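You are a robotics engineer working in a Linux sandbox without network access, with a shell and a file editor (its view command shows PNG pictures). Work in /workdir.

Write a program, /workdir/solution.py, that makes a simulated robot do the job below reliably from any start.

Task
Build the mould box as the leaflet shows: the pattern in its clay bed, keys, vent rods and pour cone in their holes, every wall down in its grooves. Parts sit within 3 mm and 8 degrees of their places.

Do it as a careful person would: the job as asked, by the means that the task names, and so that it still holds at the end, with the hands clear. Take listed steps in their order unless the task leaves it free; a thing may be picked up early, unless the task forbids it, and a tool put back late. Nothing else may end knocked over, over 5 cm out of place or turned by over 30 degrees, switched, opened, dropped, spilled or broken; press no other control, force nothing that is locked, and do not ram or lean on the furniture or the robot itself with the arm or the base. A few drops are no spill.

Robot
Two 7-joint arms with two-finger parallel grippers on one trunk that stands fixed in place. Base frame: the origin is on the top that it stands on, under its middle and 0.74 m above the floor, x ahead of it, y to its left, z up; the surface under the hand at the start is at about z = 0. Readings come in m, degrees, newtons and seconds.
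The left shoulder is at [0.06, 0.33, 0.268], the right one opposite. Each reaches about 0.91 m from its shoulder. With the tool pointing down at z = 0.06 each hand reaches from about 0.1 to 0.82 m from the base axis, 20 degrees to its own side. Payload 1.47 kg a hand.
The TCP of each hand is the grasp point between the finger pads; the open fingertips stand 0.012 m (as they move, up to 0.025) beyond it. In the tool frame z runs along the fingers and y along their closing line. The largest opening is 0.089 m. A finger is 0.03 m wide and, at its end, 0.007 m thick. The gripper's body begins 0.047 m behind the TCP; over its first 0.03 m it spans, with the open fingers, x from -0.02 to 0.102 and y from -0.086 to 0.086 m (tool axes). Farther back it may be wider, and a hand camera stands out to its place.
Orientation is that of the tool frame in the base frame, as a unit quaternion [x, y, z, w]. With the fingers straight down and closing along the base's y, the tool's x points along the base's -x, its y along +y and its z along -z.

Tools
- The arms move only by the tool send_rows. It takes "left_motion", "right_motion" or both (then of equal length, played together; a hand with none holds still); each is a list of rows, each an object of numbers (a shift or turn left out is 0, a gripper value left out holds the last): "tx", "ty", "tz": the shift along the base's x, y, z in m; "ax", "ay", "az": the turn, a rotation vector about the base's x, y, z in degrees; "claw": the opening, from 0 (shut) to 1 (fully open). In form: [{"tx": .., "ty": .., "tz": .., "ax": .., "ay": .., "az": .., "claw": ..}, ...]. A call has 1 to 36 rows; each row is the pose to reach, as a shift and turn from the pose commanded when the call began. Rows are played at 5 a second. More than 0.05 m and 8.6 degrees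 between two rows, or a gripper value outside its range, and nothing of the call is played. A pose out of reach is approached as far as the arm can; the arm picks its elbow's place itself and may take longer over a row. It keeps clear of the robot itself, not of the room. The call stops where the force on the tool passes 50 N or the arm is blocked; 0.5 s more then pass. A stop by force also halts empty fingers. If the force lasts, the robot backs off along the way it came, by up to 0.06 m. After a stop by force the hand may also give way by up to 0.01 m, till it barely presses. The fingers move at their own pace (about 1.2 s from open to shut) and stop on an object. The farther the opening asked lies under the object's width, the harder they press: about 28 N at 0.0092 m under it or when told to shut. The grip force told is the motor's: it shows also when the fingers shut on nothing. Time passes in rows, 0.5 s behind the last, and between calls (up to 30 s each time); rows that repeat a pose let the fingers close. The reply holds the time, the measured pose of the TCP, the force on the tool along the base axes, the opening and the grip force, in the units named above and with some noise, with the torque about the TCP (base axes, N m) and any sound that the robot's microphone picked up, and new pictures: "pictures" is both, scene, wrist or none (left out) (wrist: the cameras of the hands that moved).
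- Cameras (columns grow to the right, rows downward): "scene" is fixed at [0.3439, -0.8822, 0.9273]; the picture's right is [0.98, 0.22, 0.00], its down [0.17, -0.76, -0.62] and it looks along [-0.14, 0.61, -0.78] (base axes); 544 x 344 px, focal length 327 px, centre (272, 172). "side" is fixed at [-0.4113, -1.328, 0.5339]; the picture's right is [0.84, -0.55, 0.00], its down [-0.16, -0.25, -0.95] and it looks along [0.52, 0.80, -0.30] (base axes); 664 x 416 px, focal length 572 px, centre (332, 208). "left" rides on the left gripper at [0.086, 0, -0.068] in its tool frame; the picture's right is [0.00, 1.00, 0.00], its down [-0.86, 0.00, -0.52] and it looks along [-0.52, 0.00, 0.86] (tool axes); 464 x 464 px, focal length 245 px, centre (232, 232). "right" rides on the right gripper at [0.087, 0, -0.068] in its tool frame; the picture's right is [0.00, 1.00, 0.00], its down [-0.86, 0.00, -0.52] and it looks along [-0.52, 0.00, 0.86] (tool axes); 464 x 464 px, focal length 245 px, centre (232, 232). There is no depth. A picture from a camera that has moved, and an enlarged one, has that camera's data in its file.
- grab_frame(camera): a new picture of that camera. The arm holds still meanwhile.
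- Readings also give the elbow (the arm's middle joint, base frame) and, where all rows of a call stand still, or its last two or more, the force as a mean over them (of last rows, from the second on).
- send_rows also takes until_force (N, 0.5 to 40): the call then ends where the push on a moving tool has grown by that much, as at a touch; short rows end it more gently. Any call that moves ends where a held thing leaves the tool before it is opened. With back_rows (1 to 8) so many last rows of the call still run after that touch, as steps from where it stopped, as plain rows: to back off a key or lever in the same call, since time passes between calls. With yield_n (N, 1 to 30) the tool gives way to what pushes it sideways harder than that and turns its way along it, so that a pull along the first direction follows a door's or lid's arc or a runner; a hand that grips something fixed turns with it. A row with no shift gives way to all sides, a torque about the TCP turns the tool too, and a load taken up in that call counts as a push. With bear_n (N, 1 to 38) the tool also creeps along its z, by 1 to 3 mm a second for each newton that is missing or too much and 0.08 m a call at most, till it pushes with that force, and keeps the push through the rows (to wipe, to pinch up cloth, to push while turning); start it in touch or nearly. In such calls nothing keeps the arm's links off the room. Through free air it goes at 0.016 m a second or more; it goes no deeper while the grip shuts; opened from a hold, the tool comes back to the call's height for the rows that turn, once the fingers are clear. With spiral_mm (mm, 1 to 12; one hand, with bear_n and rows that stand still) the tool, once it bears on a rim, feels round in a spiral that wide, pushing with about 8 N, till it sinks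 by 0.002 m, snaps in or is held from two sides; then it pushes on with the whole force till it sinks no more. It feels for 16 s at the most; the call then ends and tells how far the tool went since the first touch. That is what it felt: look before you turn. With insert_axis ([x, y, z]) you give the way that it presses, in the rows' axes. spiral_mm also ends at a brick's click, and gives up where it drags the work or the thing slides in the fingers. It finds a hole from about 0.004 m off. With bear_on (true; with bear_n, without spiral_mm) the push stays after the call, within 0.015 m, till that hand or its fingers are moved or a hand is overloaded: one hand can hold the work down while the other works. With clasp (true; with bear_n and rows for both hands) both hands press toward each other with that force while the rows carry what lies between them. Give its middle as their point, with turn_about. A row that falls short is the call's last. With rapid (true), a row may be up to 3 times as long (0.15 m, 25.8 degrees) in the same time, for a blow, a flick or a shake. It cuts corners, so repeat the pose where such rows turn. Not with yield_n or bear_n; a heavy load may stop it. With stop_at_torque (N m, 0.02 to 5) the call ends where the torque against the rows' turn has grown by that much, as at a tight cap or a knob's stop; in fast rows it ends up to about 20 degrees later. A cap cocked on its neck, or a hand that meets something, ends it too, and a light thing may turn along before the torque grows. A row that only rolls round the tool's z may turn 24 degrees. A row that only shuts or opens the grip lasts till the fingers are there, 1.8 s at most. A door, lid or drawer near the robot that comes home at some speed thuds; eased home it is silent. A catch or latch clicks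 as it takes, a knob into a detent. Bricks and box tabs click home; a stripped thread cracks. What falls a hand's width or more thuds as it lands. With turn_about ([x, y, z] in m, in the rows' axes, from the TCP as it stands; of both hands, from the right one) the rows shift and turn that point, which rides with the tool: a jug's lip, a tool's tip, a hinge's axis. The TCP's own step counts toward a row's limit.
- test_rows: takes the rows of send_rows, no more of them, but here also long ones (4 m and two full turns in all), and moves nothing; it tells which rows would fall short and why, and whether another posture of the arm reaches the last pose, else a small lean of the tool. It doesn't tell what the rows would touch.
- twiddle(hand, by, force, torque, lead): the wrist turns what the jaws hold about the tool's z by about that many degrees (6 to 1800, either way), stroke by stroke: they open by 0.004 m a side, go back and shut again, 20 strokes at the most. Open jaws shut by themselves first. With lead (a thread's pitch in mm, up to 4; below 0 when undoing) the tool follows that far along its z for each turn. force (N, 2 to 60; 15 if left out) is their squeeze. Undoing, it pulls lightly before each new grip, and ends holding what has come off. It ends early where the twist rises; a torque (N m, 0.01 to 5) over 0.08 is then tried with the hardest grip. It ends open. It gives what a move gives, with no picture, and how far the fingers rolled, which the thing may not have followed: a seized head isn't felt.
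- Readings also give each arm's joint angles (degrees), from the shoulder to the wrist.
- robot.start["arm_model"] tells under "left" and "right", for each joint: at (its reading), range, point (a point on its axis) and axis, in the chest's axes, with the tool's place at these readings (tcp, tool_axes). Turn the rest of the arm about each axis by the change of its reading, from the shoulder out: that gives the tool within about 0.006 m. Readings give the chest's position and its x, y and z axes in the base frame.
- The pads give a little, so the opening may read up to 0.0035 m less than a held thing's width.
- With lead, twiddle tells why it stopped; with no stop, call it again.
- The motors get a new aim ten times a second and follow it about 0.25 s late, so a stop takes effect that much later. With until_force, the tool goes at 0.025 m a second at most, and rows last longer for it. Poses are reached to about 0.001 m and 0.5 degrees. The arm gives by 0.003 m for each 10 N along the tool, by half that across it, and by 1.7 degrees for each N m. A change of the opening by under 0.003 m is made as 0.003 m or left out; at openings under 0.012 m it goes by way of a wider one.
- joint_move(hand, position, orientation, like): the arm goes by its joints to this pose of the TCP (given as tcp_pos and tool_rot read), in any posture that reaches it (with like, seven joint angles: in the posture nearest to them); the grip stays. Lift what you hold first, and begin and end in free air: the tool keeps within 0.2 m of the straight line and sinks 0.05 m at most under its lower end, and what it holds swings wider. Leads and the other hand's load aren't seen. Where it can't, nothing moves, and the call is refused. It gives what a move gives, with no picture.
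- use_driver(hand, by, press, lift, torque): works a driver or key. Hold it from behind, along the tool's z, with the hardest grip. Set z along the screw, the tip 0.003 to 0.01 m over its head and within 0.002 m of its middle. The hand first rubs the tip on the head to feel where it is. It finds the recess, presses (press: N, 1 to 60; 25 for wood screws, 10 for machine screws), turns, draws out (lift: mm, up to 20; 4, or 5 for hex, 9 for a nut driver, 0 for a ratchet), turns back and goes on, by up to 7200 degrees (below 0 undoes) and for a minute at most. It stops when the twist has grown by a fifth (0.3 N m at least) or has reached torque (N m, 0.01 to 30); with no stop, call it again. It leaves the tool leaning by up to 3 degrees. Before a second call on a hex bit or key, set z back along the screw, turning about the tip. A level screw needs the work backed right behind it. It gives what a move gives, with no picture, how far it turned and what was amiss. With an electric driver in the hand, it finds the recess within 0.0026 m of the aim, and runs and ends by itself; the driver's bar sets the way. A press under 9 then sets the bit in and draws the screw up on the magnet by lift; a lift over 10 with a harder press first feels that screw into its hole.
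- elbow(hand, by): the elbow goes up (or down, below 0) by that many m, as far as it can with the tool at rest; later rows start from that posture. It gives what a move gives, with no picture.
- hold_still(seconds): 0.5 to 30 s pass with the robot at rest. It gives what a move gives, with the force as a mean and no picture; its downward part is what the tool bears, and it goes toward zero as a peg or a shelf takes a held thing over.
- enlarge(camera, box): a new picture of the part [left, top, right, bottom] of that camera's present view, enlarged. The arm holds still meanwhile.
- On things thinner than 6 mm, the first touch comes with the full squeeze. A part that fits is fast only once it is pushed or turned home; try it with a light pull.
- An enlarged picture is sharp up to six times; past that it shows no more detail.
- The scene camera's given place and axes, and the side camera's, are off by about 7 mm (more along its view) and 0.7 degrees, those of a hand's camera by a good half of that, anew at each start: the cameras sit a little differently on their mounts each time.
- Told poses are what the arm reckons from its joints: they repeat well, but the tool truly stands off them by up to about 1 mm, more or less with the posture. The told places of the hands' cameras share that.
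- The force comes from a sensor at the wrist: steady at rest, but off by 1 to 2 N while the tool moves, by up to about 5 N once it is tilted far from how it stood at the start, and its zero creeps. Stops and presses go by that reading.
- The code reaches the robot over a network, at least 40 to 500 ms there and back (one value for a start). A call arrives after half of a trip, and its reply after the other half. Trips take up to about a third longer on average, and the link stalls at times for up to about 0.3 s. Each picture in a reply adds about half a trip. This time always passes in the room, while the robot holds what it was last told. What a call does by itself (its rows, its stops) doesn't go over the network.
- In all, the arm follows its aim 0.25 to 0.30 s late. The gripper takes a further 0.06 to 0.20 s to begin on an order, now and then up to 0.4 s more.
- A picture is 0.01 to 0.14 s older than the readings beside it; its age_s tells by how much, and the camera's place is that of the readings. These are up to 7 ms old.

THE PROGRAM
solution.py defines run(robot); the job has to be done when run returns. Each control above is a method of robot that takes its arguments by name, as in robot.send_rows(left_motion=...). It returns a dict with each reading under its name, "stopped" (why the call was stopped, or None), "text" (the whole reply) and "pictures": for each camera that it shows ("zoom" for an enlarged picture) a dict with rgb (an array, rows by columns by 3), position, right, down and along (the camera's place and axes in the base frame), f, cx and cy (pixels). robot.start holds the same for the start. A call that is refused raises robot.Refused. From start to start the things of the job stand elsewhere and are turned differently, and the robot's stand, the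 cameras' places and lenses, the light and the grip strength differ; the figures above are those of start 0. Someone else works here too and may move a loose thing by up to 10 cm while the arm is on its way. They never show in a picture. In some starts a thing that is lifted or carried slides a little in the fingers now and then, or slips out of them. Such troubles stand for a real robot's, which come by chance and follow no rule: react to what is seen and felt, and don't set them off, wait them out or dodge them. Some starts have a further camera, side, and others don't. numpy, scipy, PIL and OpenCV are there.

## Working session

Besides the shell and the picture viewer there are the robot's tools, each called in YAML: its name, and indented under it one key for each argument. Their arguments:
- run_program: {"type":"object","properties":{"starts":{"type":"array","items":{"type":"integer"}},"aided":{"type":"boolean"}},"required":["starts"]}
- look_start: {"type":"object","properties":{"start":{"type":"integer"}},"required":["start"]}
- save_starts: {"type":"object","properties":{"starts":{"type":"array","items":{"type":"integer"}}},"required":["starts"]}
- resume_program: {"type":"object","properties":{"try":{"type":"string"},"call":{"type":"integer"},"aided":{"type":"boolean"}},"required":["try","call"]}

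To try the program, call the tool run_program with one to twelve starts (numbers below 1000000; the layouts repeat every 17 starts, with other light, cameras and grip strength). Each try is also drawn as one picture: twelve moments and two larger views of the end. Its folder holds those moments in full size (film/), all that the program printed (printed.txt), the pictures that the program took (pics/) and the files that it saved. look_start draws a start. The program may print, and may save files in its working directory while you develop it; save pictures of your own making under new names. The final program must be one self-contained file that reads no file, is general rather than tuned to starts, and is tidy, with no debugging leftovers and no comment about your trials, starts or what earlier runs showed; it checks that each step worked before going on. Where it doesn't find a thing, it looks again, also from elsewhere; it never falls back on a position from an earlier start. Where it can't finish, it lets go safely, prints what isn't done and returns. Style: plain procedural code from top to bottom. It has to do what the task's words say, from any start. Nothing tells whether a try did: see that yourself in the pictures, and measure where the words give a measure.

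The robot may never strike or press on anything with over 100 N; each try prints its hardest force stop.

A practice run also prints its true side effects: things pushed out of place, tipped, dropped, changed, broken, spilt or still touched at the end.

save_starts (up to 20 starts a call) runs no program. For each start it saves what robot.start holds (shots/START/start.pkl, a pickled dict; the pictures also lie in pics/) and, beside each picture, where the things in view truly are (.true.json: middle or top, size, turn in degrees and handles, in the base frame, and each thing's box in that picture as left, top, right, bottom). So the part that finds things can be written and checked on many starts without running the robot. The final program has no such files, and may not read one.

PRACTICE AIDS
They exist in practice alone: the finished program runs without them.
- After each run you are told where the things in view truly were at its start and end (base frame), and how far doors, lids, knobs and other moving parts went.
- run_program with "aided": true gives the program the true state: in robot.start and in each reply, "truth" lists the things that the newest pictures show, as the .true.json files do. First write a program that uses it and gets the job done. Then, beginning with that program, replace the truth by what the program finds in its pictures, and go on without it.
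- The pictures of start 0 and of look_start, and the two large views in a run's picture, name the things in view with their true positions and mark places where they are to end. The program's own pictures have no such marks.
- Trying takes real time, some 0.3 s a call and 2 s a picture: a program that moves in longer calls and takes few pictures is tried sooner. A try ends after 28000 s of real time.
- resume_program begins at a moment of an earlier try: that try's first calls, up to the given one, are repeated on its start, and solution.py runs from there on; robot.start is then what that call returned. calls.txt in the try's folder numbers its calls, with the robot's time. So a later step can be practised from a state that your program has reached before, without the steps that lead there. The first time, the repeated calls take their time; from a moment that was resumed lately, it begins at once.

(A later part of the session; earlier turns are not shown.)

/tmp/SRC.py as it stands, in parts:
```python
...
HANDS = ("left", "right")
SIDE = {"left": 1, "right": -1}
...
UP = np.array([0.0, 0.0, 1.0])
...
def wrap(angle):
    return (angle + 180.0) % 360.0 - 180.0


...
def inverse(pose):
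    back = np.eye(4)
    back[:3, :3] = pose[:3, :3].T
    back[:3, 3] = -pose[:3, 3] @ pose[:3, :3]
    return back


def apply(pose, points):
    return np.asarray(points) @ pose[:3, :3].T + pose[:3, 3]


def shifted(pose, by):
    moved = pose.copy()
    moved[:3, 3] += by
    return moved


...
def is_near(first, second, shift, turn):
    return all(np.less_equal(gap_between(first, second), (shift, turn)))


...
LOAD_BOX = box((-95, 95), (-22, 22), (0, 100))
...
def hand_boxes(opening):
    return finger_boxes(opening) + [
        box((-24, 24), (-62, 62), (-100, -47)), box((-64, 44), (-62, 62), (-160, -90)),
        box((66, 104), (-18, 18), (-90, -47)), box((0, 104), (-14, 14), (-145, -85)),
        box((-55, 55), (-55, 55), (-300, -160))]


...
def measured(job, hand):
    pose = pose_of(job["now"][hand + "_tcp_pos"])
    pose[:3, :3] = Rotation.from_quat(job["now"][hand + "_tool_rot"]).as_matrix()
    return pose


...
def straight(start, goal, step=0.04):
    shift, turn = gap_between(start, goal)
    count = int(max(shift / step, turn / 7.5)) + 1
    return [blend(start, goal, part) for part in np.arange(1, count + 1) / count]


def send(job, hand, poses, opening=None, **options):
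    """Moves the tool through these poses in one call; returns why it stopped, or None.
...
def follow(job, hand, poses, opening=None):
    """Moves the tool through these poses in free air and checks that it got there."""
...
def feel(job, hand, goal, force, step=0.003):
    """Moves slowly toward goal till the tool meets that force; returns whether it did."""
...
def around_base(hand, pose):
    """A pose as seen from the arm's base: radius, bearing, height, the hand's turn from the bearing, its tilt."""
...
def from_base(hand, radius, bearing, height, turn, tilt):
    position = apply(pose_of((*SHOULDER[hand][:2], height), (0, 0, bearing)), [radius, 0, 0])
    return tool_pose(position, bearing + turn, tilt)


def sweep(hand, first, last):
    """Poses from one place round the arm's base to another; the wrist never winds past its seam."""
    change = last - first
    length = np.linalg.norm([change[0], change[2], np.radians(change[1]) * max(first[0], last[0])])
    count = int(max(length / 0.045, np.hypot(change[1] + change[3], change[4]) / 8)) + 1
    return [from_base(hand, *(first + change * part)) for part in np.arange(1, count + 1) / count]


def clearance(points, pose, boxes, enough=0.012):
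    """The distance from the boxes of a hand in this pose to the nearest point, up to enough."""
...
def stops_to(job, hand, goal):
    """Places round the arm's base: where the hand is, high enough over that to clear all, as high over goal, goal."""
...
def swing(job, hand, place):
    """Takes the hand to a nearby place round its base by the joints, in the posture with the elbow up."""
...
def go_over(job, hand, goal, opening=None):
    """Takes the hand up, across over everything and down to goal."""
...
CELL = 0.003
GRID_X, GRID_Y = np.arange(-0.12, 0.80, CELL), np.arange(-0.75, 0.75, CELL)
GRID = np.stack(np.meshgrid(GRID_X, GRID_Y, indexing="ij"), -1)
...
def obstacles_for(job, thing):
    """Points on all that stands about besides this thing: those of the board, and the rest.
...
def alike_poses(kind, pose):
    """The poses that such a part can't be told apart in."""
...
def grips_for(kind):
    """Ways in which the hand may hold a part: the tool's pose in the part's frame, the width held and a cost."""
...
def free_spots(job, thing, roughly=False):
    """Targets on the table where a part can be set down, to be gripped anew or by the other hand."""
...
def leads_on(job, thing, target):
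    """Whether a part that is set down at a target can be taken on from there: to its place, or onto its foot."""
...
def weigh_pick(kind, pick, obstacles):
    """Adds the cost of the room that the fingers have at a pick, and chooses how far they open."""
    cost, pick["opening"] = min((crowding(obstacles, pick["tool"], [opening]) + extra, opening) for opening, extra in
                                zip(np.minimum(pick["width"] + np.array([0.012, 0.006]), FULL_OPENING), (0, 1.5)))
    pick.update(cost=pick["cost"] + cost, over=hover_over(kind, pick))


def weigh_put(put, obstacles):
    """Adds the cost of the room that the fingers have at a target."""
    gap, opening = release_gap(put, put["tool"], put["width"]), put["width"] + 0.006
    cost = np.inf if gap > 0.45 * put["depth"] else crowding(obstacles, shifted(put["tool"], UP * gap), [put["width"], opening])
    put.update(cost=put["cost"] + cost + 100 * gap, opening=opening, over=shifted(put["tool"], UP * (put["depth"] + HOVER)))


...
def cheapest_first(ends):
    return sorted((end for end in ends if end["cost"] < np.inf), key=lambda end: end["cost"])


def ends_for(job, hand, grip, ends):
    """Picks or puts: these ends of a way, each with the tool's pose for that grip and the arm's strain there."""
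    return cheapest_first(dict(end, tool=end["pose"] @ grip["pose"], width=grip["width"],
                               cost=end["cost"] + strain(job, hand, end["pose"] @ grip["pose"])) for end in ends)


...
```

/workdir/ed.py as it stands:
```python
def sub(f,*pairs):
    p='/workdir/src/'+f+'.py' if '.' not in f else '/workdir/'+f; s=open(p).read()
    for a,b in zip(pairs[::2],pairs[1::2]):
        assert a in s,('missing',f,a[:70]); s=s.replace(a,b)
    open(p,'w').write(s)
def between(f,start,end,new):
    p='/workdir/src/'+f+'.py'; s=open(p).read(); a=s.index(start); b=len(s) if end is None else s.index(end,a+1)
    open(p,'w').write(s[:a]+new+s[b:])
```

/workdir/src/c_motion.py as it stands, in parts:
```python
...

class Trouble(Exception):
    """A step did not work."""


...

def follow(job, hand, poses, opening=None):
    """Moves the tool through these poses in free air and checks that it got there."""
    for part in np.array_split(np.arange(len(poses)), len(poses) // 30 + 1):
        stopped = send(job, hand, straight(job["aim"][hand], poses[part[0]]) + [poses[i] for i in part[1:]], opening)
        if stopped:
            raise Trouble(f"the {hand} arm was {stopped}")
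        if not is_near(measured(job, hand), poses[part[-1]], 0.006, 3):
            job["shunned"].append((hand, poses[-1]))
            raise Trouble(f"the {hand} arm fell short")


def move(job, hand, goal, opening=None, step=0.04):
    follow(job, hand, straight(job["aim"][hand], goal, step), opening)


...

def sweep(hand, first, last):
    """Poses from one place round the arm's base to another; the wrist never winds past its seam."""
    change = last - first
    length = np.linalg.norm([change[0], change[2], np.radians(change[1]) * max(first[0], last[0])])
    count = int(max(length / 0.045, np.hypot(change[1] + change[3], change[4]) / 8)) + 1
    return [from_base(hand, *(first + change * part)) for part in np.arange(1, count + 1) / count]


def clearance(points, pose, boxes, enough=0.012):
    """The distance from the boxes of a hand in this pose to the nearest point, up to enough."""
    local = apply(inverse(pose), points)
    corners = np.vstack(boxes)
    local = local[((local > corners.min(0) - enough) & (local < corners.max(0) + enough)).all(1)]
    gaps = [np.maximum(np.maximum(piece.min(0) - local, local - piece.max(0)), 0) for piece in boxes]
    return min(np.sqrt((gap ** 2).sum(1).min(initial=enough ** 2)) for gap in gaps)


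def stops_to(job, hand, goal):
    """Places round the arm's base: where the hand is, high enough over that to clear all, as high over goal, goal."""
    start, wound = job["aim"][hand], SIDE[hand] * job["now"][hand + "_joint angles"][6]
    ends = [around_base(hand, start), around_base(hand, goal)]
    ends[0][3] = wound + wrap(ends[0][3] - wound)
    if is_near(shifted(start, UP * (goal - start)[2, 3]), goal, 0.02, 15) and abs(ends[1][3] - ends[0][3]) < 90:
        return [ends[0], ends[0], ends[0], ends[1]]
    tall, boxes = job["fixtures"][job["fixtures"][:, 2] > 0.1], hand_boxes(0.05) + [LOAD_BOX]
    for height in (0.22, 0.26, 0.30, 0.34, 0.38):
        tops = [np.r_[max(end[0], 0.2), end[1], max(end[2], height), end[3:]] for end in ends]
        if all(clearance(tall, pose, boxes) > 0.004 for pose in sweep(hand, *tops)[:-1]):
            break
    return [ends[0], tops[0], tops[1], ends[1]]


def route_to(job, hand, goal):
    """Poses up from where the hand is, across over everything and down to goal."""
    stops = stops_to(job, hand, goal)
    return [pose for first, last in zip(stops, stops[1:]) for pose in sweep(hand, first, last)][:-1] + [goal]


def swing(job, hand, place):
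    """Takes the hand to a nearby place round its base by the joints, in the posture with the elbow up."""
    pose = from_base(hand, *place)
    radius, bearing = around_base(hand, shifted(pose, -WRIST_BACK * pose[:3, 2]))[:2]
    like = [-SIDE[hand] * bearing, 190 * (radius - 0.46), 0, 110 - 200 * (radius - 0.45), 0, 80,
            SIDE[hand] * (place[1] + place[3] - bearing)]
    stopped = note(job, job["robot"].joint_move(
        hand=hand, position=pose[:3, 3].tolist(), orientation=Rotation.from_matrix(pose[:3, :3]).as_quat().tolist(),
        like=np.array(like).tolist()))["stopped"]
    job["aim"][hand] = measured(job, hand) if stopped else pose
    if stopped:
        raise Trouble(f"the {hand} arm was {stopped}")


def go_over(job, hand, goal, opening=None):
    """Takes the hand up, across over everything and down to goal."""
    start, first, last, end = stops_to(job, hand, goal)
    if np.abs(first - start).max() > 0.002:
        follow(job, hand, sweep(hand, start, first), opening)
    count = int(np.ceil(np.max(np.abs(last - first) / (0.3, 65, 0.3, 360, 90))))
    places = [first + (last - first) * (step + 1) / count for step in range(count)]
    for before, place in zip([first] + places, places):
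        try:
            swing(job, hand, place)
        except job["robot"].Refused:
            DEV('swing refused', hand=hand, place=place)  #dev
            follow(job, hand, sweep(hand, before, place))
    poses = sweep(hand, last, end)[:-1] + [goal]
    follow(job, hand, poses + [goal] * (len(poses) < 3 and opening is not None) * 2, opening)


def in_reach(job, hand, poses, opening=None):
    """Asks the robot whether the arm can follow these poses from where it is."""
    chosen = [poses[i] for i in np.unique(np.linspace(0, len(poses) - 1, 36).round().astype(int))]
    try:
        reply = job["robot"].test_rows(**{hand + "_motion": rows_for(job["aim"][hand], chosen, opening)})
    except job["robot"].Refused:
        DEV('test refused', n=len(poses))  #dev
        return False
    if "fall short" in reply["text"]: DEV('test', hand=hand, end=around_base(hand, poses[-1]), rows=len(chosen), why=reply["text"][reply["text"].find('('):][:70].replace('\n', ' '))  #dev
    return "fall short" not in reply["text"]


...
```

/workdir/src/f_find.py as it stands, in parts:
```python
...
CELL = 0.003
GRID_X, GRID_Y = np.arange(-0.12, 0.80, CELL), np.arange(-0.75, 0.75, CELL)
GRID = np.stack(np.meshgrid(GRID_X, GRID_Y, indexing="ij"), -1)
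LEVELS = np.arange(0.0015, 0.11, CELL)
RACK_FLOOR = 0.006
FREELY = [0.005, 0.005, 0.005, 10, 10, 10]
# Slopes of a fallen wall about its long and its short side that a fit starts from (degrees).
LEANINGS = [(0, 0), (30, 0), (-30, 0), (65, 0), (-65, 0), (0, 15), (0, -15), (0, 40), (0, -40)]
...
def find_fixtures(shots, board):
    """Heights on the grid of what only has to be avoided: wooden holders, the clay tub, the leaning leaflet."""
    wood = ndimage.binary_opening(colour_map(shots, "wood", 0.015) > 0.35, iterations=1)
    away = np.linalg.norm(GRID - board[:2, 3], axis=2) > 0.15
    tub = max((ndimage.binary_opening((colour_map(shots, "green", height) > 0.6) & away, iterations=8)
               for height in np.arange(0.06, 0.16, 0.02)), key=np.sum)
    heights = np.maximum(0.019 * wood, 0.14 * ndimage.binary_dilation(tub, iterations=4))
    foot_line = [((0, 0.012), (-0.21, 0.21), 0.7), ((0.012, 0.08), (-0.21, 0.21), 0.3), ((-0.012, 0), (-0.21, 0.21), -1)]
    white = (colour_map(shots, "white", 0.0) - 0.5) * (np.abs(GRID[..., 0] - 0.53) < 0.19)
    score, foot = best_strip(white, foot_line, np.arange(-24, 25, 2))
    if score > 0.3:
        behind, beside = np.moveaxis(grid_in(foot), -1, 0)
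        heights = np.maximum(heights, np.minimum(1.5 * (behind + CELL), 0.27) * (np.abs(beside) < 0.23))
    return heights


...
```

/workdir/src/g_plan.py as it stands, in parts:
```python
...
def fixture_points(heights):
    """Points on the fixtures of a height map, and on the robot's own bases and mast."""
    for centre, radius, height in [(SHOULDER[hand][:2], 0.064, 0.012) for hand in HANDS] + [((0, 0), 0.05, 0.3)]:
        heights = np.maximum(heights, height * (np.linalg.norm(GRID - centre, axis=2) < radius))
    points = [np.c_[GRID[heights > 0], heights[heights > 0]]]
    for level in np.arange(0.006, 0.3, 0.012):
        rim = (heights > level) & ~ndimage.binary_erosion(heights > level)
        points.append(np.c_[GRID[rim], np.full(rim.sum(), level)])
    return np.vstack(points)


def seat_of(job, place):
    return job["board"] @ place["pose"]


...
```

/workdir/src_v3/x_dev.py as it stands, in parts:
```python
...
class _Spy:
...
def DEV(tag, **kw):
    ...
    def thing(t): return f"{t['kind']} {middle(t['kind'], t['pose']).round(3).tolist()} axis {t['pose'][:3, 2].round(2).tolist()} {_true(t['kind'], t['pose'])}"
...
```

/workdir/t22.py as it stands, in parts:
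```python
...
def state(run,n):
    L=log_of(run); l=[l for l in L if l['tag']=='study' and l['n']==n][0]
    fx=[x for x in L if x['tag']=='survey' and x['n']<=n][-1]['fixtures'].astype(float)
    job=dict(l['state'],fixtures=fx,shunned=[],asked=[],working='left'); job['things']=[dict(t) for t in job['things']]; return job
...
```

```bash
cd /workdir; cat lg.sh; cat cfg.py; cat drop.py; cat build.py; cat ed.py; ls; ls runs | tail -30
```

```text
#!/bin/bash
# usage: lg.sh run from to
grep -v -E "notches|locate|stations|\] board|calibrated|\] wall|\] test|final|\] bed|\] level" runs/$1/dev.txt | awk -v a=$2 -v b=$3 '{if(match($0,/^\[[0-9]+/)) n=substr($0,2,RLENGTH-1)+0; if(n>=a&&n<=b) print}' | grep -v -E "inspect.* q 0\.0" | sed -E "s/ cpu [0-9]+//; s/'(text|kind|short)': //g; s/; the commanded pose is now the measured one//; s/\.0([],])/\1/g; s/, /,/g" | cut -c1-${4:-170}
_SKIP = ['pattern', 'key', 'post', 'short wall', 'long wall']
_DROPS = [['rod'], ['rod'], ['cone'], ['cone']]
_ABORT, _CALLS, _FRAC = 7, 1000, 0.6
_SKIP, _DROPS = [], []
_pick0, _begin0 = pick_up, begin
def begin(robot):
    job = _begin0(robot)
    for k in _SKIP: job["setbacks"][k] = 99
    _J['rng'] = np.random.default_rng(int(abs(job["bracket"]["left"][0, 3]) * 1e7) + int(robot.start["pictures"]["scene"]["rgb"].sum()))
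    _J['drops'] = [_J['rng'].choice(d) for d in _DROPS]
    return job
def pick_up(job, plan):
    _pick0(job, plan)
    kind, hand = plan["thing"]["kind"], plan["hand"]
    if kind in _J['drops'] and plan["put"]["place"]:
        _J['drops'].remove(kind)
        park(job, other(hand))
        way = route_to(job, hand, shifted(plan["put"]["tool"], UP * (plan["put"]["depth"] + HOVER)))
        n = int(_J['rng'].integers(2, max(3, int(len(way) * _FRAC))))
        follow(job, hand, way[:n])
        set_opening(job, hand, job["load"]["width"] + 0.008)
        _p('   DROPPED', kind, n, len(way), measured(job, hand)[:3, 3].round(3))
        job["load"] = None
        raise Trouble("dropped (dev)")
import glob,sys
src=''.join(open(f).read() for f in sorted(glob.glob('/workdir/src/[a-w]_*.py')))
if 'dev' in sys.argv[1:]:
    src+=open('/workdir/src/x_dev.py').read()
    for f in sys.argv[2:]: src+='\n'+open(f).read()
else: src=''.join(l for l in src.splitlines(True) if not l.rstrip().endswith('#dev'))
compile(src,'solution.py','exec'); open('/workdir/solution.py','w').write(src); print(len(src.splitlines()),'lines')
import dis,builtins,types
env={}; exec(compile(src.replace("open('dev.txt', 'w')","None"),'solution.py','exec'),env)
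def walk(c):
    yield c
    for k in c.co_consts:
        if isinstance(k,types.CodeType): yield from walk(k)
used={i.argval for c in walk(compile(src,'s','exec')) for i in dis.get_instructions(c) if i.opname in('LOAD_GLOBAL','LOAD_NAME')}
print('undefined:',[n for n in used if n not in env and not hasattr(builtins,n)],'unused:',[n for n in env if n not in used and not n.startswith('_') and n!='run'])
def sub(f,*pairs):
    p='/workdir/src/'+f+'.py' if '.' not in f else '/workdir/'+f; s=open(p).read()
    for a,b in zip(pairs[::2],pairs[1::2]):
        assert a in s,('missing',f,a[:70]); s=s.replace(a,b)
    open(p,'w').write(s)
def between(f,start,end,new):
    p='/workdir/src/'+f+'.py'; s=open(p).read(); a=s.index(start); b=len(s) if end is None else s.index(end,a+1)
    open(p,'w').write(s[:a]+new+s[b:])
ba0.py
build.py
cal9.pkl
cals.pkl
cfg.py
colstat.py
dev.py
drop.py
e1.py
ed.py
exp_jm.py
exp_survey.py
exp_track.py
explib.py
lg.sh
meas1.py
meas2.py
meas3.py
mont.py
mosaic.py
mounts011.pkl
p1.py
p10.py
p2.py
p3.py
p4.py
p5.py
p7.py
p8.py
p9.py
pics
runs
sheet.py
shots
solution.py
src
src_v1
src_v2
src_v3
start0
summ.py
t1.py
t10.py
t11.py
t12.py
t13.py
t14.py
t15.py
t16.py
t17.py
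t18.py
t19.py
t2.py
t20.py
t21.py
t22.py
t23.py
t24.py
t25.py
t26.py
t3.py
t4.py
t5.py
t6.py
t7.py
t8.py
t9.py
v1.py
view
019_start53
019_start57
019_start59
019_start61
019_start63
019_start64
019_start65
019_start66
019_start67
019_start68
020_start0
021_start0
022_start70
022_start71
022_start72
022_start73
022_start74
022_start75
022_start76
022_start77
022_start80
022_start81
023_start70
023_start71
023_start72
023_start73
023_start74
023_start75
023_start76
023_start77
```

```bash
cd /workdir && cat t22.py t23.py; ./lg.sh 023_start74 1 200 | cut -c1-200 | head -120
```

```text
from dev import *
import dev
np.set_printoptions(linewidth=200,suppress=True,precision=3)
dev.can_reach=lambda *a: True
def state(run,n):
    L=log_of(run); l=[l for l in L if l['tag']=='study' and l['n']==n][0]
    fx=[x for x in L if x['tag']=='survey' and x['n']<=n][-1]['fixtures'].astype(float)
    job=dict(l['state'],fixtures=fx,shunned=[],asked=[],working='left'); job['things']=[dict(t) for t in job['things']]; return job
if __name__=='__main__':
  for run,n in (('019_start65',619),('019_start68',331)):
    job=state(run,n); thing=[t for t in job['things'] if t['kind']=='cone'][0]; kind='cone'
    thing['pose']=alike_poses(kind,thing['pose'])[0]; ob=obstacles_for(job,thing)
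    for g in grips_for(kind):
        for pose in alike_poses(kind,thing['pose']):
            tool=pose@g['pose']
            if tool[2,2]<-.5:
                print(n,'tilt to part %.0f'%np.degrees(np.arccos(-g['pose'][2,2])),around_base('right',tool).round(2),'strain',[round(strain(job,h,tool),1) for h in HANDS],'tip %.1f'%(lowest_tip(tool,g['width'])*1e3),'crowd %.1f'%crowding(ob,tool,[g['width']+.006]))
from t22 import *
for run,n,kind in (('019_start65',619,'cone'),('019_start65',705,'cone'),('019_start68',331,'cone'),('019_start61',465,'rod'),('019_start63',456,'rod'),('019_start63',569,'rod'),('019_start65',412,'rod')):
    job=state(run,n); thing=[t for t in job['things'] if t['kind']==kind and not is_upright(t['pose'])][0]
    job['fixtures'][np.abs(job['fixtures'][:,2]-.021)<.0005,2]=.019
    for i in range(3):
        t=time.time(); p=plan_for(job,thing)
        if not p: print(n,'none'); break
        print(n,kind,p['hand'],round(p['cost'],1),around_base(p['hand'],p['pick']['tool']).round(2),around_base(p['hand'],p['put']['tool']).round(2),'w %.0f'%(p['pick']['width']*1e3),'tcp in part',(inverse(p['pick']['pose'])@p['pick']['tool'])[:3,3]*1e3//1,'seat' if p['put']['place'] else p['put']['pose'][2,2].round(2),round(time.time()-t,1))
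        if p['put']['place']: break
        thing['pose']=p['put']['pose']
[100 t117] survey 16 filled 0
   odd key [0.107,-0.434,0.007] axis [0.54,0.84,0] true-est [9.5,18,7.6] tilt 0
[106 t148] plan rod right cost 0.5 [0.26,19.64,0.06,-4.64,0] -> [0.47,49.9,0.09,-0.5,-0]  w 6+12
[110 t155] check [-1.7,0.1,0] [0,0,0] q 0.82 true-est [-0.1,-0,-0] tilt 0
[113 t160] reached {'met': False,'height': -0.0005}
[114 t162] gripped 0.0059 26.2 [-0.2,-0.3,-0.4] [-0,0.1,0.1]
   !! 117 None ['heard: thud'] [0.2993,-0.2436,0.176]
   DROPPED rod 2 13 [ 0.299 -0.244  0.176]
[117 t168] trouble {'rod: dropped (dev)'}
```

```bash
cd /workdir && ./lg.sh 023_start74 200 2000 | grep -v "odd key" | head -70
```

```text
[214 t278] survey 16 filled 0
   odd rod [0.283,-0.284,0.022] axis [0.53,0.85,0] true-est [-0.9,-0.5,1.1] tilt 90
[236 t325] study rod ['rod [0.282,-0.284,0.024] axis [0.54,0.84,0] true-est [-0.4,-0.1,-0.6] tilt 90']
[239 t325] plan rod right cost 7.1 [0.25,15.9,0.05,41.5,-0] -> [0.46,23.4,0.02,6.6,-0] RELAY w 6+12
[243 t338] check [-0.4,0,0] [-0,0,-0.1] q 0.83 true-est [-0.1,-0.1,-0.6] tilt 90
[246 t343] reached {'met': True,'height': 0.0005}
[247 t345] gripped 0.0059 26.2 [-0.6,-0.5,0.4] [0.1,0.1,-0.1]
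[253 t352] held [-0.1,-0.1,-0.1] [-0,-0.1,0] q 0.38 true-est [-0.5,0.2,-0.7] tilt 90
[255 t356] down {'rod',0.0008}
[275 t378] study rod ['rod [0.461,-0.16,0.004] axis [-0.87,-0.5,0] true-est [-1.5,-0.3,-1.2] tilt 90']
[277 t378] plan rod right cost 10.4 [0.42,22.71,0.03,7.22,34.93] -> [0.48,46.7,0.09,-72.33,-55]  w 6+12
[281 t387] check [-1,-0.2,-0] [-0,-0,0.6] q 0.93 true-est [-0.7,0.2,-1.2] tilt 90
[284 t392] reached {'met': True,'height': -0.0021}
[285 t394] gripped 0.0059 25.8 [0.6,-0.3,-2.1] [-0.2,-0.1,-0.1]
   !! 288 None ['heard: thud'] [0.4429,-0.1702,0.2199]
   DROPPED rod 4 20 [ 0.443 -0.17   0.22 ]
[288 t400] trouble {'rod: dropped (dev)'}
[384 t511] survey 16 filled 0
   odd rod [0.514,-0.129,0.003] axis [-0.88,-0.48,0] true-est [-1.4,-1.7,-0] tilt 90
[406 t561] study rod ['rod [0.514,-0.131,0.003] axis [-0.87,-0.5,0] true-est [-1.3,-0.5,-0] tilt 90']
[412 t572] plan rod left cost 5.8 [0.64,-49.31,0.03,79.33,-0] -> [0.54,-42.38,0.03,-47.62,-0] RELAY w 4+12
[416 t581] check [-1,0.2,-0] [0,-0,-0.5] q 0.67 true-est [-0.2,-0.9,-0] tilt 90
[419 t587] reached {'met': True,'height': 0.0008}
[420 t589] gripped 0.0 21.7 [-0.1,-0.6,0.8] [-0,0.1,-0.1]
[421 t591] trouble {'rod: the fingers missed the rod'}
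[519 t706] survey 16 filled 0
   odd rod [0.514,-0.13,0.003] axis [-0.86,-0.51,0] true-est [-0.8,-0.3,-0] tilt 90
[541 t754] study rod ['rod [0.514,-0.131,0.003] axis [-0.86,-0.5,0] true-est [-1.3,0.5,0] tilt 90']
[543 t754] plan rod right cost 7.0 [0.46,22.53,0.03,37.62,0] -> [0.44,29.12,0.03,60.88,0] RELAY w 5+12
[547 t766] check [-0.3,-0.7,0] [-0,0,-0.6] q 0.76 true-est [-0.8,0.9,-0] tilt 90
[550 t771] reached {'met': True,'height': 0.0012}
[551 t773] gripped 0.0059 26.2 [-0,-0.1,1.1] [0.1,0.1,0]
[557 t779] held [0.1,0,-1.7] [0,-0,0] q 0.03 true-est [-16,6.6,1.1] tilt 92
[559 t784] down {'rod',-0.0001}
[563 t787] plan cone right cost 0.0 [0.53,28.52,0.06,1.48,0] -> [0.34,40.17,0.1,-5.86,0]  w 28+12
[567 t793] check [1.5,0.4,0] [0,0,0] q 0.18 true-est [-1,11.8,-18] tilt 79
[585 t812] study cone ['cone [0.523,-0.067,0.013] axis [0.11,0.97,0.21] true-est [-1,0.1,-1.6] tilt 79']
[587 t812] plan cone right cost 10.0 [0.55,31.64,0.04,51.77,-33.03] -> [0.33,42.54,0.1,-53.22,45]  w 28+12
[591 t821] check [0,1.2,-0] [0,-0,-0.3] q 0.96 true-est [-1.2,-1,-1.6] tilt 79
[594 t825] reached {'thin': False,'met': False,'height': -0.0}
[595 t827] gripped 0.0289 26.3 [0,0.2,0.2] [0,0.1,0]
   !! 598 None ['heard: thud'] [0.4375,-0.0577,0.2197]
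   DROPPED cone 10 22 [ 0.438 -0.058  0.22 ]
[598 t833] trouble {'cone: dropped (dev)'}
[695 t946] survey 16 filled 0
   odd rod [0.426,-0.08,0.005] axis [0.01,0.99,0.16] true-est [-0.6,0.8,-1.8] tilt 90
   odd cone [0.453,-0.069,0.013] axis [0.98,-0.17,0.08] true-est [-0.2,-1,-0.3] tilt 85
[717 t990] study cone ['cone [0.454,-0.07,0.014] axis [0.98,-0.16,0.09] true-est [-1,-0.5,-1.4] tilt 85']
[726 t1000] plan cone right cost 20.6 [0.49,31.84,0.03,-41.37,-5.01] -> [0.42,19.09,0.03,88.92,-0.2] RELAY w 28+12
[730 t1009] check [0,0,0] [-0,-0,-0.2] q 1.00 true-est [-1,-0.5,-1.4] tilt 85
[733 t1013] reached {'thin': False,'met': False,'height': 0.0005}
[734 t1015] gripped 0.0289 26.6 [0.6,0.2,0.3] [0.1,0,0.1]
[740 t1023] held [-0.3,0,-0.7] [0,-0.1,-0] q 0.71 true-est [-1.6,0.6,-0.4] tilt 80
[742 t1028] down {'cone',0.0011}
[762 t1048] study cone ['cone [0.464,-0.21,0.011] axis [-0.3,0.94,0.17] true-est [-1,0.4,0.2] tilt 79']
[764 t1048] plan cone right cost 9.7 [0.42,19.9,0.03,-91.97,35.2] -> [0.36,39.88,0.1,-5.5,-45]  w 28+12
[768 t1056] check [-0.1,0.5,-0] [0,0,0] q 0.98 true-est [-0.9,-0.1,0.2] tilt 79
[771 t1061] reached {'thin': False,'met': False,'height': 0.0002}
[772 t1062] gripped 0.0289 27.3 [-0.5,-0.3,-0.2] [0,0,0.1]
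   DROPPED cone 11 23 [ 0.408 -0.144  0.22 ]
[775 t1068] trouble {'cone: dropped (dev)'}
[872 t1183] survey 16 filled 0
   odd rod [0.426,-0.077,0.003] axis [0.02,1,0] true-est [-0.4,-1.9,0] tilt 90
   odd cone [0.553,-0.142,0.011] axis [0.25,0.95,0.17] true-est [-1.4,0.1,0.2] tilt 79
[894 t1228] study cone ['cone [0.553,-0.142,0.012] axis [0.22,0.95,0.2] true-est [-1.2,0.2,-1.4] tilt 79']
[901 t1243] plan cone right cost 11.4 [0.51,18.61,0.03,58.24,-0] -> [0.54,58.99,0.03,31.01,0] RELAY w 16+12
[905 t1252] check [-0.3,-0.7,-0] [-0,-0,-0.2] q 0.98 true-est [-1,0.9,-1.4] tilt 79
[908 t1257] reached {'met': True,'height': 0.0042}
[908 t1257] trouble {'cone: the fingers met something beside the cone'}
```

```bash
cd /workdir && ./lg.sh 023_start77 200 2000 | grep -v "odd key" | grep -E "plan|down|trouble|study|odd|DROP|!!" | head -70
```

```text
   odd rod [0.354,-0.289,0.003] axis [-0.18,0.98,0] true-est [0.6,-0.7,-0] tilt 90
   odd cone [0.387,-0.277,0.011] axis [0.44,-0.88,0.17] true-est [0.7,-0,0.2] tilt 79
[235 t282] study rod ['rod [0.355,-0.291,0.003] axis [-0.19,0.98,0] true-est [0.3,0.7,0] tilt 90']
[238 t282] plan rod right cost 12.2 [0.31,7.71,0.02,3.07,0] -> [0.44,-20.79,0.02,-9.21,0] RELAY w 60+12
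[254 t310] down {'rod',-0.0007}
[274 t329] study rod ['rod [0.46,-0.481,0.003] axis [0.51,0.86,0] true-est [0.9,-0.4,-0] tilt 90']
[276 t329] plan rod right cost 0.1 [0.27,-1.39,0.06,1.39,0] -> [0.46,48.46,0.09,-0.12,0]  w 6+12
   !! 287 None ['heard: thud'] [0.3773,-0.2536,0.22]
   DROPPED rod 6 15 [ 0.377 -0.254  0.22 ]
[287 t346] trouble {'rod: dropped (dev)'}
   odd rod [0.355,-0.239,0.003] axis [-0.64,0.77,0] true-est [-0.8,0.1,-0] tilt 90
   odd rod [0.462,-0.48,0.003] axis [0.5,0.87,0] true-est [-0.6,-0.6,0] tilt 90
   odd cone [0.387,-0.298,0.011] axis [0.65,-0.74,0.17] true-est [0.1,0.3,0.2] tilt 79
[405 t479] study rod ['rod [0.354,-0.239,0.003] axis [-0.63,0.78,0] true-est [0.1,-0,-0] tilt 90']
[421 t490] study rod ['rod [0.461,-0.481,0.003] axis [0.48,0.88,0] true-est [0.3,-0.1,-0] tilt 90']
[423 t490] plan rod right cost 10.9 [0.3,20.61,0.03,-71.43,35] -> [0.47,45.18,0.09,-71.82,-55]  w 6+12
[445 t516] plan rod right cost 11.1 [0.43,-24.46,0.03,85.6,55] -> [0.43,48.81,0.1,-105.72,-35]  w 6+12
[484 t564] study cone ['cone [0.387,-0.299,0.011] axis [0.65,-0.74,0.17] true-est [0.1,0.6,0.2] tilt 79']
[487 t564] plan cone right cost 11.8 [0.34,2.09,0.03,-50.79,-35.2] -> [0.34,35.61,0.1,-47.43,45]  w 28+12
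   !! 498 None ['heard: thud'] [0.4031,-0.3169,0.1807]
   DROPPED cone 3 17 [ 0.403 -0.317  0.181]
[498 t581] trouble {'cone: dropped (dev)'}
   odd cone [0.522,-0.528,0.029] axis [0,0,-1] true-est [-1,-0,0] tilt 180
[617 t720] study cone ['cone [0.521,-0.528,0.029] axis [0,0,-1] true-est [-0.3,0.4,0] tilt 180']
[619 t720] plan cone right cost 7.5 [0.51,-23.28,0.07,-1.32,25] -> [0.61,48.34,0.07,-3.34,25] RELAY w 16+12
[636 t748] down {'cone',-0.001}
[660 t775] study cone ['cone [0.461,0.119,0.029] axis [-0,-0,-1] true-est [0.3,-0,0] tilt 180']
[662 t775] plan cone left cost 7.5 [0.46,-27.76,0.07,1.61,25] -> [0.46,-27.6,0.07,12.6,25] RELAY w 16+12
[676 t822] down {'cone',0.0003}
[696 t840] study cone ['cone [0.46,0.119,0.029] axis [0,0,-1] true-est [0.1,0.9,0] tilt 180']
[698 t840] plan cone left cost 7.3 [0.45,-27.78,0.07,-4.65,-25] -> [0.45,-27.69,0.07,-2.31,-25] RELAY w 16+12
[712 t886] down {'cone',0.0013}
[732 t904] study cone ['cone [0.46,0.12,0.029] axis [-0,-0,-1] true-est [0.1,0.3,-0] tilt 180']
[733 t904] plan cone left cost 8.0 [0.46,-28,0.07,-30.06,25] -> [0.46,-27.96,0.07,-32.04,25] RELAY w 16+12
[747 t941] down {'cone',0.0002}
[767 t957] study cone ['cone [0.46,0.12,0.029] axis [0,0,-1] true-est [0,-0.1,0] tilt 180']
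[769 t957] plan cone left cost 7.6 [0.45,-28.04,0.07,41.93,-25] -> [0.45,-28.13,0.07,58.13,-25] RELAY w 16+12
[785 t1005] down {'cone',0.0004}
[805 t1024] study cone ['cone [0.46,0.12,0.029] axis [-0,-0,-1] true-est [0.8,0.4,-0] tilt 180']
[807 t1024] plan cone left cost 7.7 [0.45,-27.31,0.07,59.89,25] -> [0.45,-27.28,0.07,57.28,25] RELAY w 16+12
[821 t1059] down {'cone',-0.0007}
[841 t1078] study cone ['cone [0.46,0.12,0.029] axis [0,0,-1] true-est [0.3,0.1,0] tilt 180']
[846 t1078] plan cone left cost 8.2 [0.45,-27.23,0.07,92.71,25] -> [0.45,-27.21,0.07,102.21,25] RELAY w 16+12
[860 t1115] down {'cone',-0.0}
[878 t1129] study cone ['cone [0.46,0.12,0.029] axis [0,0,-1] true-est [-0.1,0.9,0] tilt 180']
[886 t1167] plan cone right cost 8.3 [0.61,48.59,0.07,35.2,25] -> [0.6,48.69,0.07,56.31,25] RELAY w 16+12
[902 t1189] down {'cone',-0.0021}
[926 t1212] study cone ['cone [0.46,0.12,0.029] axis [-0,-0,-1] true-est [0.5,0.4,0] tilt 180']
[933 t1240] plan cone right cost 8.2 [0.6,47.98,0.07,-60.62,25] -> [0.6,48.09,0.07,-48.09,25] RELAY w 16+12
[947 t1258] down {'cone',-0.0009}
[971 t1285] study cone ['cone [0.46,0.12,0.029] axis [0,0,-1] true-est [0.3,1,0] tilt 180']
[977 t1320] plan cone right cost 8.5 [0.6,48.76,0.07,-80.03,-25] -> [0.6,48.74,0.07,-78.74,-25] RELAY w 16+12
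[991 t1337] down {'cone',-0.0006}
[1015 t1364] study cone ['cone [0.461,0.12,0.029] axis [0,0,-1] true-est [0.4,0.3,0] tilt 180']
```

```bash
cd /workdir && cp -r src src_v4 && cat > p11.py <<'EOF'
from ed import *
sub('f_find', '''"""Heights on the grid of what only has to be avoided: wooden holders, the clay tub, the leaning leaflet."""''',
 '''"""Heights on the grid of what only has to be avoided: wooden holders, clay tub, leaflet, the wall it leans on."""''',
 '''        heights = np.maximum(heights, np.minimum(1.5 * (behind + CELL), 0.27) * (np.abs(beside) < 0.23))
''','''        heights = np.maximum(heights, np.minimum(1.5 * (behind + CELL), 0.27) * (np.abs(beside) < 0.23))
        heights[GRID_X > foot[0, 3] + 0.21] = ROOM_HEIGHT
''',
 'RACK_FLOOR = 0.006\n', 'RACK_FLOOR = 0.006\nROOM_HEIGHT = 0.7\n',
 'np.arange(-0.12, 0.80, CELL)', 'np.arange(-0.12, 0.81, CELL)')
between('g_plan', '    points = [np.c_[GRID[heights > 0]', 'def seat_of', '''    tops = (heights > 0) & (heights < ROOM_HEIGHT)
    points = [np.c_[GRID[tops], heights[tops]]]
    for level in np.arange(0.006, ROOM_HEIGHT, 0.012):
        rim = (heights > level) & ~ndimage.binary_erosion(heights > level, border_value=1)
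        points.append(np.c_[GRID[rim], np.full(rim.sum(), level)][::1 if level < 0.03 else 3])
    return np.vstack(points)


''')
between('c_motion', 'def follow', 'def move', '''def follow(job, hand, poses, opening=None, **options):
    """Moves the tool through these poses in free air and checks that it got there."""
    for part in np.array_split(np.arange(len(poses)), len(poses) // 30 + 1):
        way = straight(job["aim"][hand], poses[part[0]]) + [poses[index] for index in part[1:]]
        if send(job, hand, way, opening, **options):
            raise Trouble(f"the {hand} arm was stopped on its way")
        if not is_near(measured(job, hand), way[-1], 0.006, 3):
            job["shunned"].append((hand, poses[-1]))
            raise Trouble(f"the {hand} arm fell short")


''')
between('c_motion', 'def sweep', 'def clearance', '''def sweep(hand, *places):
    """Poses from place to place round the arm's base; the wrist never winds past its seam."""
    poses = []
    for first, last in zip(places, places[1:]):
        change = last - first
        length = np.linalg.norm([change[0], change[2], np.radians(change[1]) * max(first[0], last[0])])
        count = int(np.ceil(max(length / 0.045, np.hypot(change[1] + change[3], change[4]) / 8) - 0.02))
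        poses += [from_base(hand, *(first + change * (step + 1) / count)) for step in range(count)]
    return poses


''')
between('c_motion', 'def stops_to', 'def swing', '''def stops_to(job, hand, goal):
    """Places round the arm's base: those from where the hand is up to a height that clears all, and those down to goal."""
    start, wound = job["aim"][hand], SIDE[hand] * job["now"][hand + "_joint angles"][6]
    ends = [around_base(hand, start), around_base(hand, goal)]
    ends[0][3] = wound + wrap(ends[0][3] - wound)
    if is_near(shifted(start, UP * (goal - start)[2, 3]), goal, 0.02, 15) and abs(ends[1][3] - ends[0][3]) < 90:
        return ends[:1], ends
    tall, boxes = job["fixtures"][job["fixtures"][:, 2] > 0.1], hand_boxes(0.05) + [LOAD_BOX]
    over = [np.r_[end[:2], max(end[2], CRUISE), end[3:]] for end in ends]
    for furthest, height in [(0.7, CRUISE), (0.5, CRUISE), (0.6, 0.26), (0.45, 0.26), (0.5, 0.3), (0.45, 0.34), (0.4, 0.38)]:
        tops = [np.r_[np.clip(end[0], 0.2, furthest), end[1], max(end[2], height), end[3:]] for end in ends]
        if all(clearance(tall, pose, boxes) > 0.004 for pose in sweep(hand, *tops)[:-1]):
            break
    return [ends[0], over[0], tops[0]], [tops[1], over[1], ends[1]]


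def route_to(job, hand, goal):
    """Poses up from where the hand is, across over everything and down to goal."""
    up, down = stops_to(job, hand, goal)
    return sweep(hand, *up, *down)[:-1] + [goal]


''')
between('c_motion', 'def go_over', 'def in_reach', '''def go_over(job, hand, goal, opening=None):
    """Takes the hand up, across over everything and down to goal; down among the things it goes by feel."""
    up, down = stops_to(job, hand, goal)
    if sweep(hand, *up):
        follow(job, hand, sweep(hand, *up), opening)
    count = int(np.ceil(np.max(np.abs(down[0] - up[-1]) / (0.3, 65, 0.3, 360, 90)) - 0.002))
    places = np.linspace(up[-1], down[0], count + 1)
    for before, place in zip(places, places[1:]):
        try:
            swing(job, hand, place)
        except job["robot"].Refused:
            DEV('swing refused', hand=hand, place=place)  #dev
            follow(job, hand, sweep(hand, before, place) + [from_base(hand, *place)])
    poses = sweep(hand, *down)[:-1] + [goal]
    poses += [goal] * (len(poses) < 3 and opening is not None) * 2
    follow(job, hand, poses, opening, **({"until_force": 12} if goal[2, 3] < CRUISE - 0.03 else {}))


''')
sub('c_motion', '''class Trouble''', '''# The TCP travels at least so high, where all that it may hold clears all that stands on the table.
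CRUISE = 0.22


class Trouble''')
EOF
python3 p11.py && python3 build.py dev && cat > t27.py <<'EOF'
from t22 import *
job=state('023_start77',660); kind='cone'; thing=[t for t in job['things'] if t['kind']==kind][0]
thing['pose']=alike_poses(kind,thing['pose'])[0]; ob=obstacles_for(job,thing)
T=free_spots(job,thing); print(len(T), sum(abs(t['pose'][2,2])<.5 for t in T))
for g in grips_for(kind):
  for hand in HANDS[:1]:
    picks=ends_for(job,hand,g,[dict(pose=p,cost=0.) for p in alike_poses(kind,thing['pose'])])
    for p in picks: weigh_pick(kind,p,ob)
    picks=cheapest_first(picks)
    if not picks: continue
    puts=ends_for(job,hand,g,T)[:100]
    n=len(puts)
    for p in puts: weigh_put(p,ob)
    puts=cheapest_first(puts)
    print('tilt %.0f'%np.degrees(np.arccos(-g['pose'][2,2])),len(picks),n,len(puts),[(round(p['cost'],1),leads_on(job,thing,p)) for p in puts[:4]])
EOF
python3 t27.py
```

```text
2007 lines
undefined: [] unused: []
538 298
tilt 180 10 0 0 []
tilt 180 10 0 0 []
```

```bash
cd /workdir && cat > t27.py <<'EOF'
from t22 import *
job=state('023_start77',660); kind='cone'; thing=[t for t in job['things'] if t['kind']==kind][0]
thing['pose']=alike_poses(kind,thing['pose'])[0]; ob=obstacles_for(job,thing)
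print(thing['pose'])
for g in grips_for(kind):
  for hand in HANDS[:1]:
    picks=ends_for(job,hand,g,[dict(pose=p,cost=0.) for p in alike_poses(kind,thing['pose'])])
    if not picks: continue
    p=picks[0]; 
    boxes=hand_boxes(g['width']+.006); low=apply(p['tool'], np.array(boxes))[..., 2].min(1)
    print('tilt %.0f'%np.degrees(np.arccos(-g['pose'][2,2])),len(picks),around_base(hand,p['tool']),(low*1e3).round(1),[clearance(o,p['tool'],boxes) for o in ob])
print(ob[1][np.linalg.norm(ob[1][:,:2]-thing['pose'][:2,3],axis=1)<.03])
EOF
python3 t27.py
```

```text
[[-0.516 -0.856 -0.     0.461]
 [-0.856  0.516 -0.     0.119]
 [ 0.     0.    -1.     0.058]
 [ 0.     0.     0.     1.   ]]
tilt 135 20 [  0.442 -27.685   0.03   -3.405  45.   ] [ 35.3   1.3  11.9   1.3  11.9  46.1  48.2 109.8  90.  104.1] [np.float64(0.012), np.float64(0.0)]
tilt 125 20 [  0.438 -27.654   0.028  -3.436  55.   ] [ 28.    0.5  10.8   0.5  10.8  34.9  26.8 108.6  76.3  74.3] [np.float64(0.012), np.float64(0.0)]
tilt 125 20 [  0.46  -29.452   0.028 -61.639 -55.   ] [ 28.    0.5  10.8   0.5  10.8  34.9  43.1 -30.7  -8.9  74.3] [np.float64(0.0), np.float64(0.0)]
tilt 135 20 [  0.46  -28.804   0.03  -47.286 -45.   ] [ 35.3   1.3  11.9   1.3  11.9  46.1  62.4 -10.4  16.4 104.1] [np.float64(0.01125390689860205), np.float64(0.0)]
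tilt 180 20 [  0.453 -27.769   0.028  -3.322  -0.   ] [ 51.4   3.4  11.4   3.4  11.4  74.7 117.7  74.7 112.7 187.7] [np.float64(0.012), np.float64(0.012)]
tilt 180 20 [  0.453 -27.769   0.028  -3.322  -0.   ] [ 51.4   3.4  11.4   3.4  11.4  74.7 117.7  74.7 112.7 187.7] [np.float64(0.012), np.float64(0.012)]
[]
```

```bash
cd /workdir && cat >> t27.py <<'EOF'
g=[g for g in grips_for(kind) if abs(np.degrees(np.arccos(-g['pose'][2,2]))-135)<1]
for gg in g:
  for p in ends_for(job,'left',gg,[dict(pose=p,cost=0.) for p in alike_poses(kind,thing['pose'])])[:20:2]:
    if around_base('left',p['tool'])[4]<0: continue
    loc=apply(inverse(p['tool']),ob[1]); out=[]
    for i,b in enumerate(hand_boxes(gg['width']+.006)):
        m=((loc>b.min(0))&(loc<b.max(0))).all(1)
        if m.any(): out.append((i,ob[1][m].mean(0).round(3).tolist()))
    print(around_base('left',p['tool']).round(1),out, clearance(ob[0],p['tool'],hand_boxes(gg['width']+.006)))
print([(t['kind'],t['pose'][:3,3].round(3).tolist()) for t in job['things']], job['board'][:3,3])
EOF
python3 t27.py | tail -12
```

```text
[]
[  0.4 -27.7   0.   -3.4  45. ] [(0, [0.422, 0.18, 0.07]), (5, [0.406, 0.169, 0.071]), (6, [0.365, 0.189, 0.071])] 0.012
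[  0.4 -27.3   0.  -18.8  45. ] [(0, [0.443, 0.191, 0.07]), (5, [0.434, 0.19, 0.068]), (6, [0.374, 0.205, 0.069])] 0.012
[  0.4 -27.    0.  -34.1  45. ] [(0, [0.442, 0.188, 0.073]), (5, [0.44, 0.193, 0.07]), (6, [0.401, 0.224, 0.069])] 0.012
[  0.4 -26.7   0.  -49.4  45. ] [(0, [0.432, 0.183, 0.072]), (5, [0.434, 0.19, 0.07]), (6, [0.418, 0.232, 0.069])] 0.012
[  0.4 -26.5   0.  -64.6  45. ] [(0, [0.426, 0.184, 0.07]), (5, [0.429, 0.191, 0.069]), (6, [0.432, 0.237, 0.07])] 0.012
[  0.5 -26.4   0.  -79.7  45. ] [(0, [0.428, 0.185, 0.065]), (5, [0.435, 0.193, 0.068]), (6, [0.439, 0.235, 0.071])] 0.012
[  0.5 -26.4   0.  -94.7  45. ] [(0, [0.446, 0.193, 0.067]), (5, [0.454, 0.204, 0.069])] 0.012
[   0.5  -26.4    0.  -109.6   45. ] [(0, [0.461, 0.198, 0.066]), (5, [0.461, 0.2, 0.065]), (6, [0.599, 0.178, 0.081])] 0.012
[   0.5  -26.6    0.  -124.5   45. ] [(6, [0.601, 0.157, 0.079])] 0.012
[   0.5  -26.8    0.  -139.2   45. ] [(6, [0.603, 0.133, 0.081]), (9, [0.663, 0.127, 0.162])] 0.012
[('pattern', [0.442, -0.225, 0.028]), ('key', [0.285, 0.127, 0.0]), ('key', [0.229, -0.186, 0.0]), ('key', [0.173, -0.186, 0.0]), ('key', [0.127, -0.21, 0.0]), ('post', [0.357, 0.12, 0.0]), ('post', [0.59, 0.253, 0.0]), ('post', [0.495, 0.04, 0.0]), ('post', [0.608, 0.173, 0.0]), ('long wall', [0.412, 0.276, 0.006]), ('long wall', [0.38, 0.256, 0.006]), ('short wall', [0.316, 0.216, 0.006]), ('short wall', [0.348, 0.235, 0.006]), ('cone', [0.461, 0.119, 0.058])] [ 0.352 -0.061  0.   ]
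```

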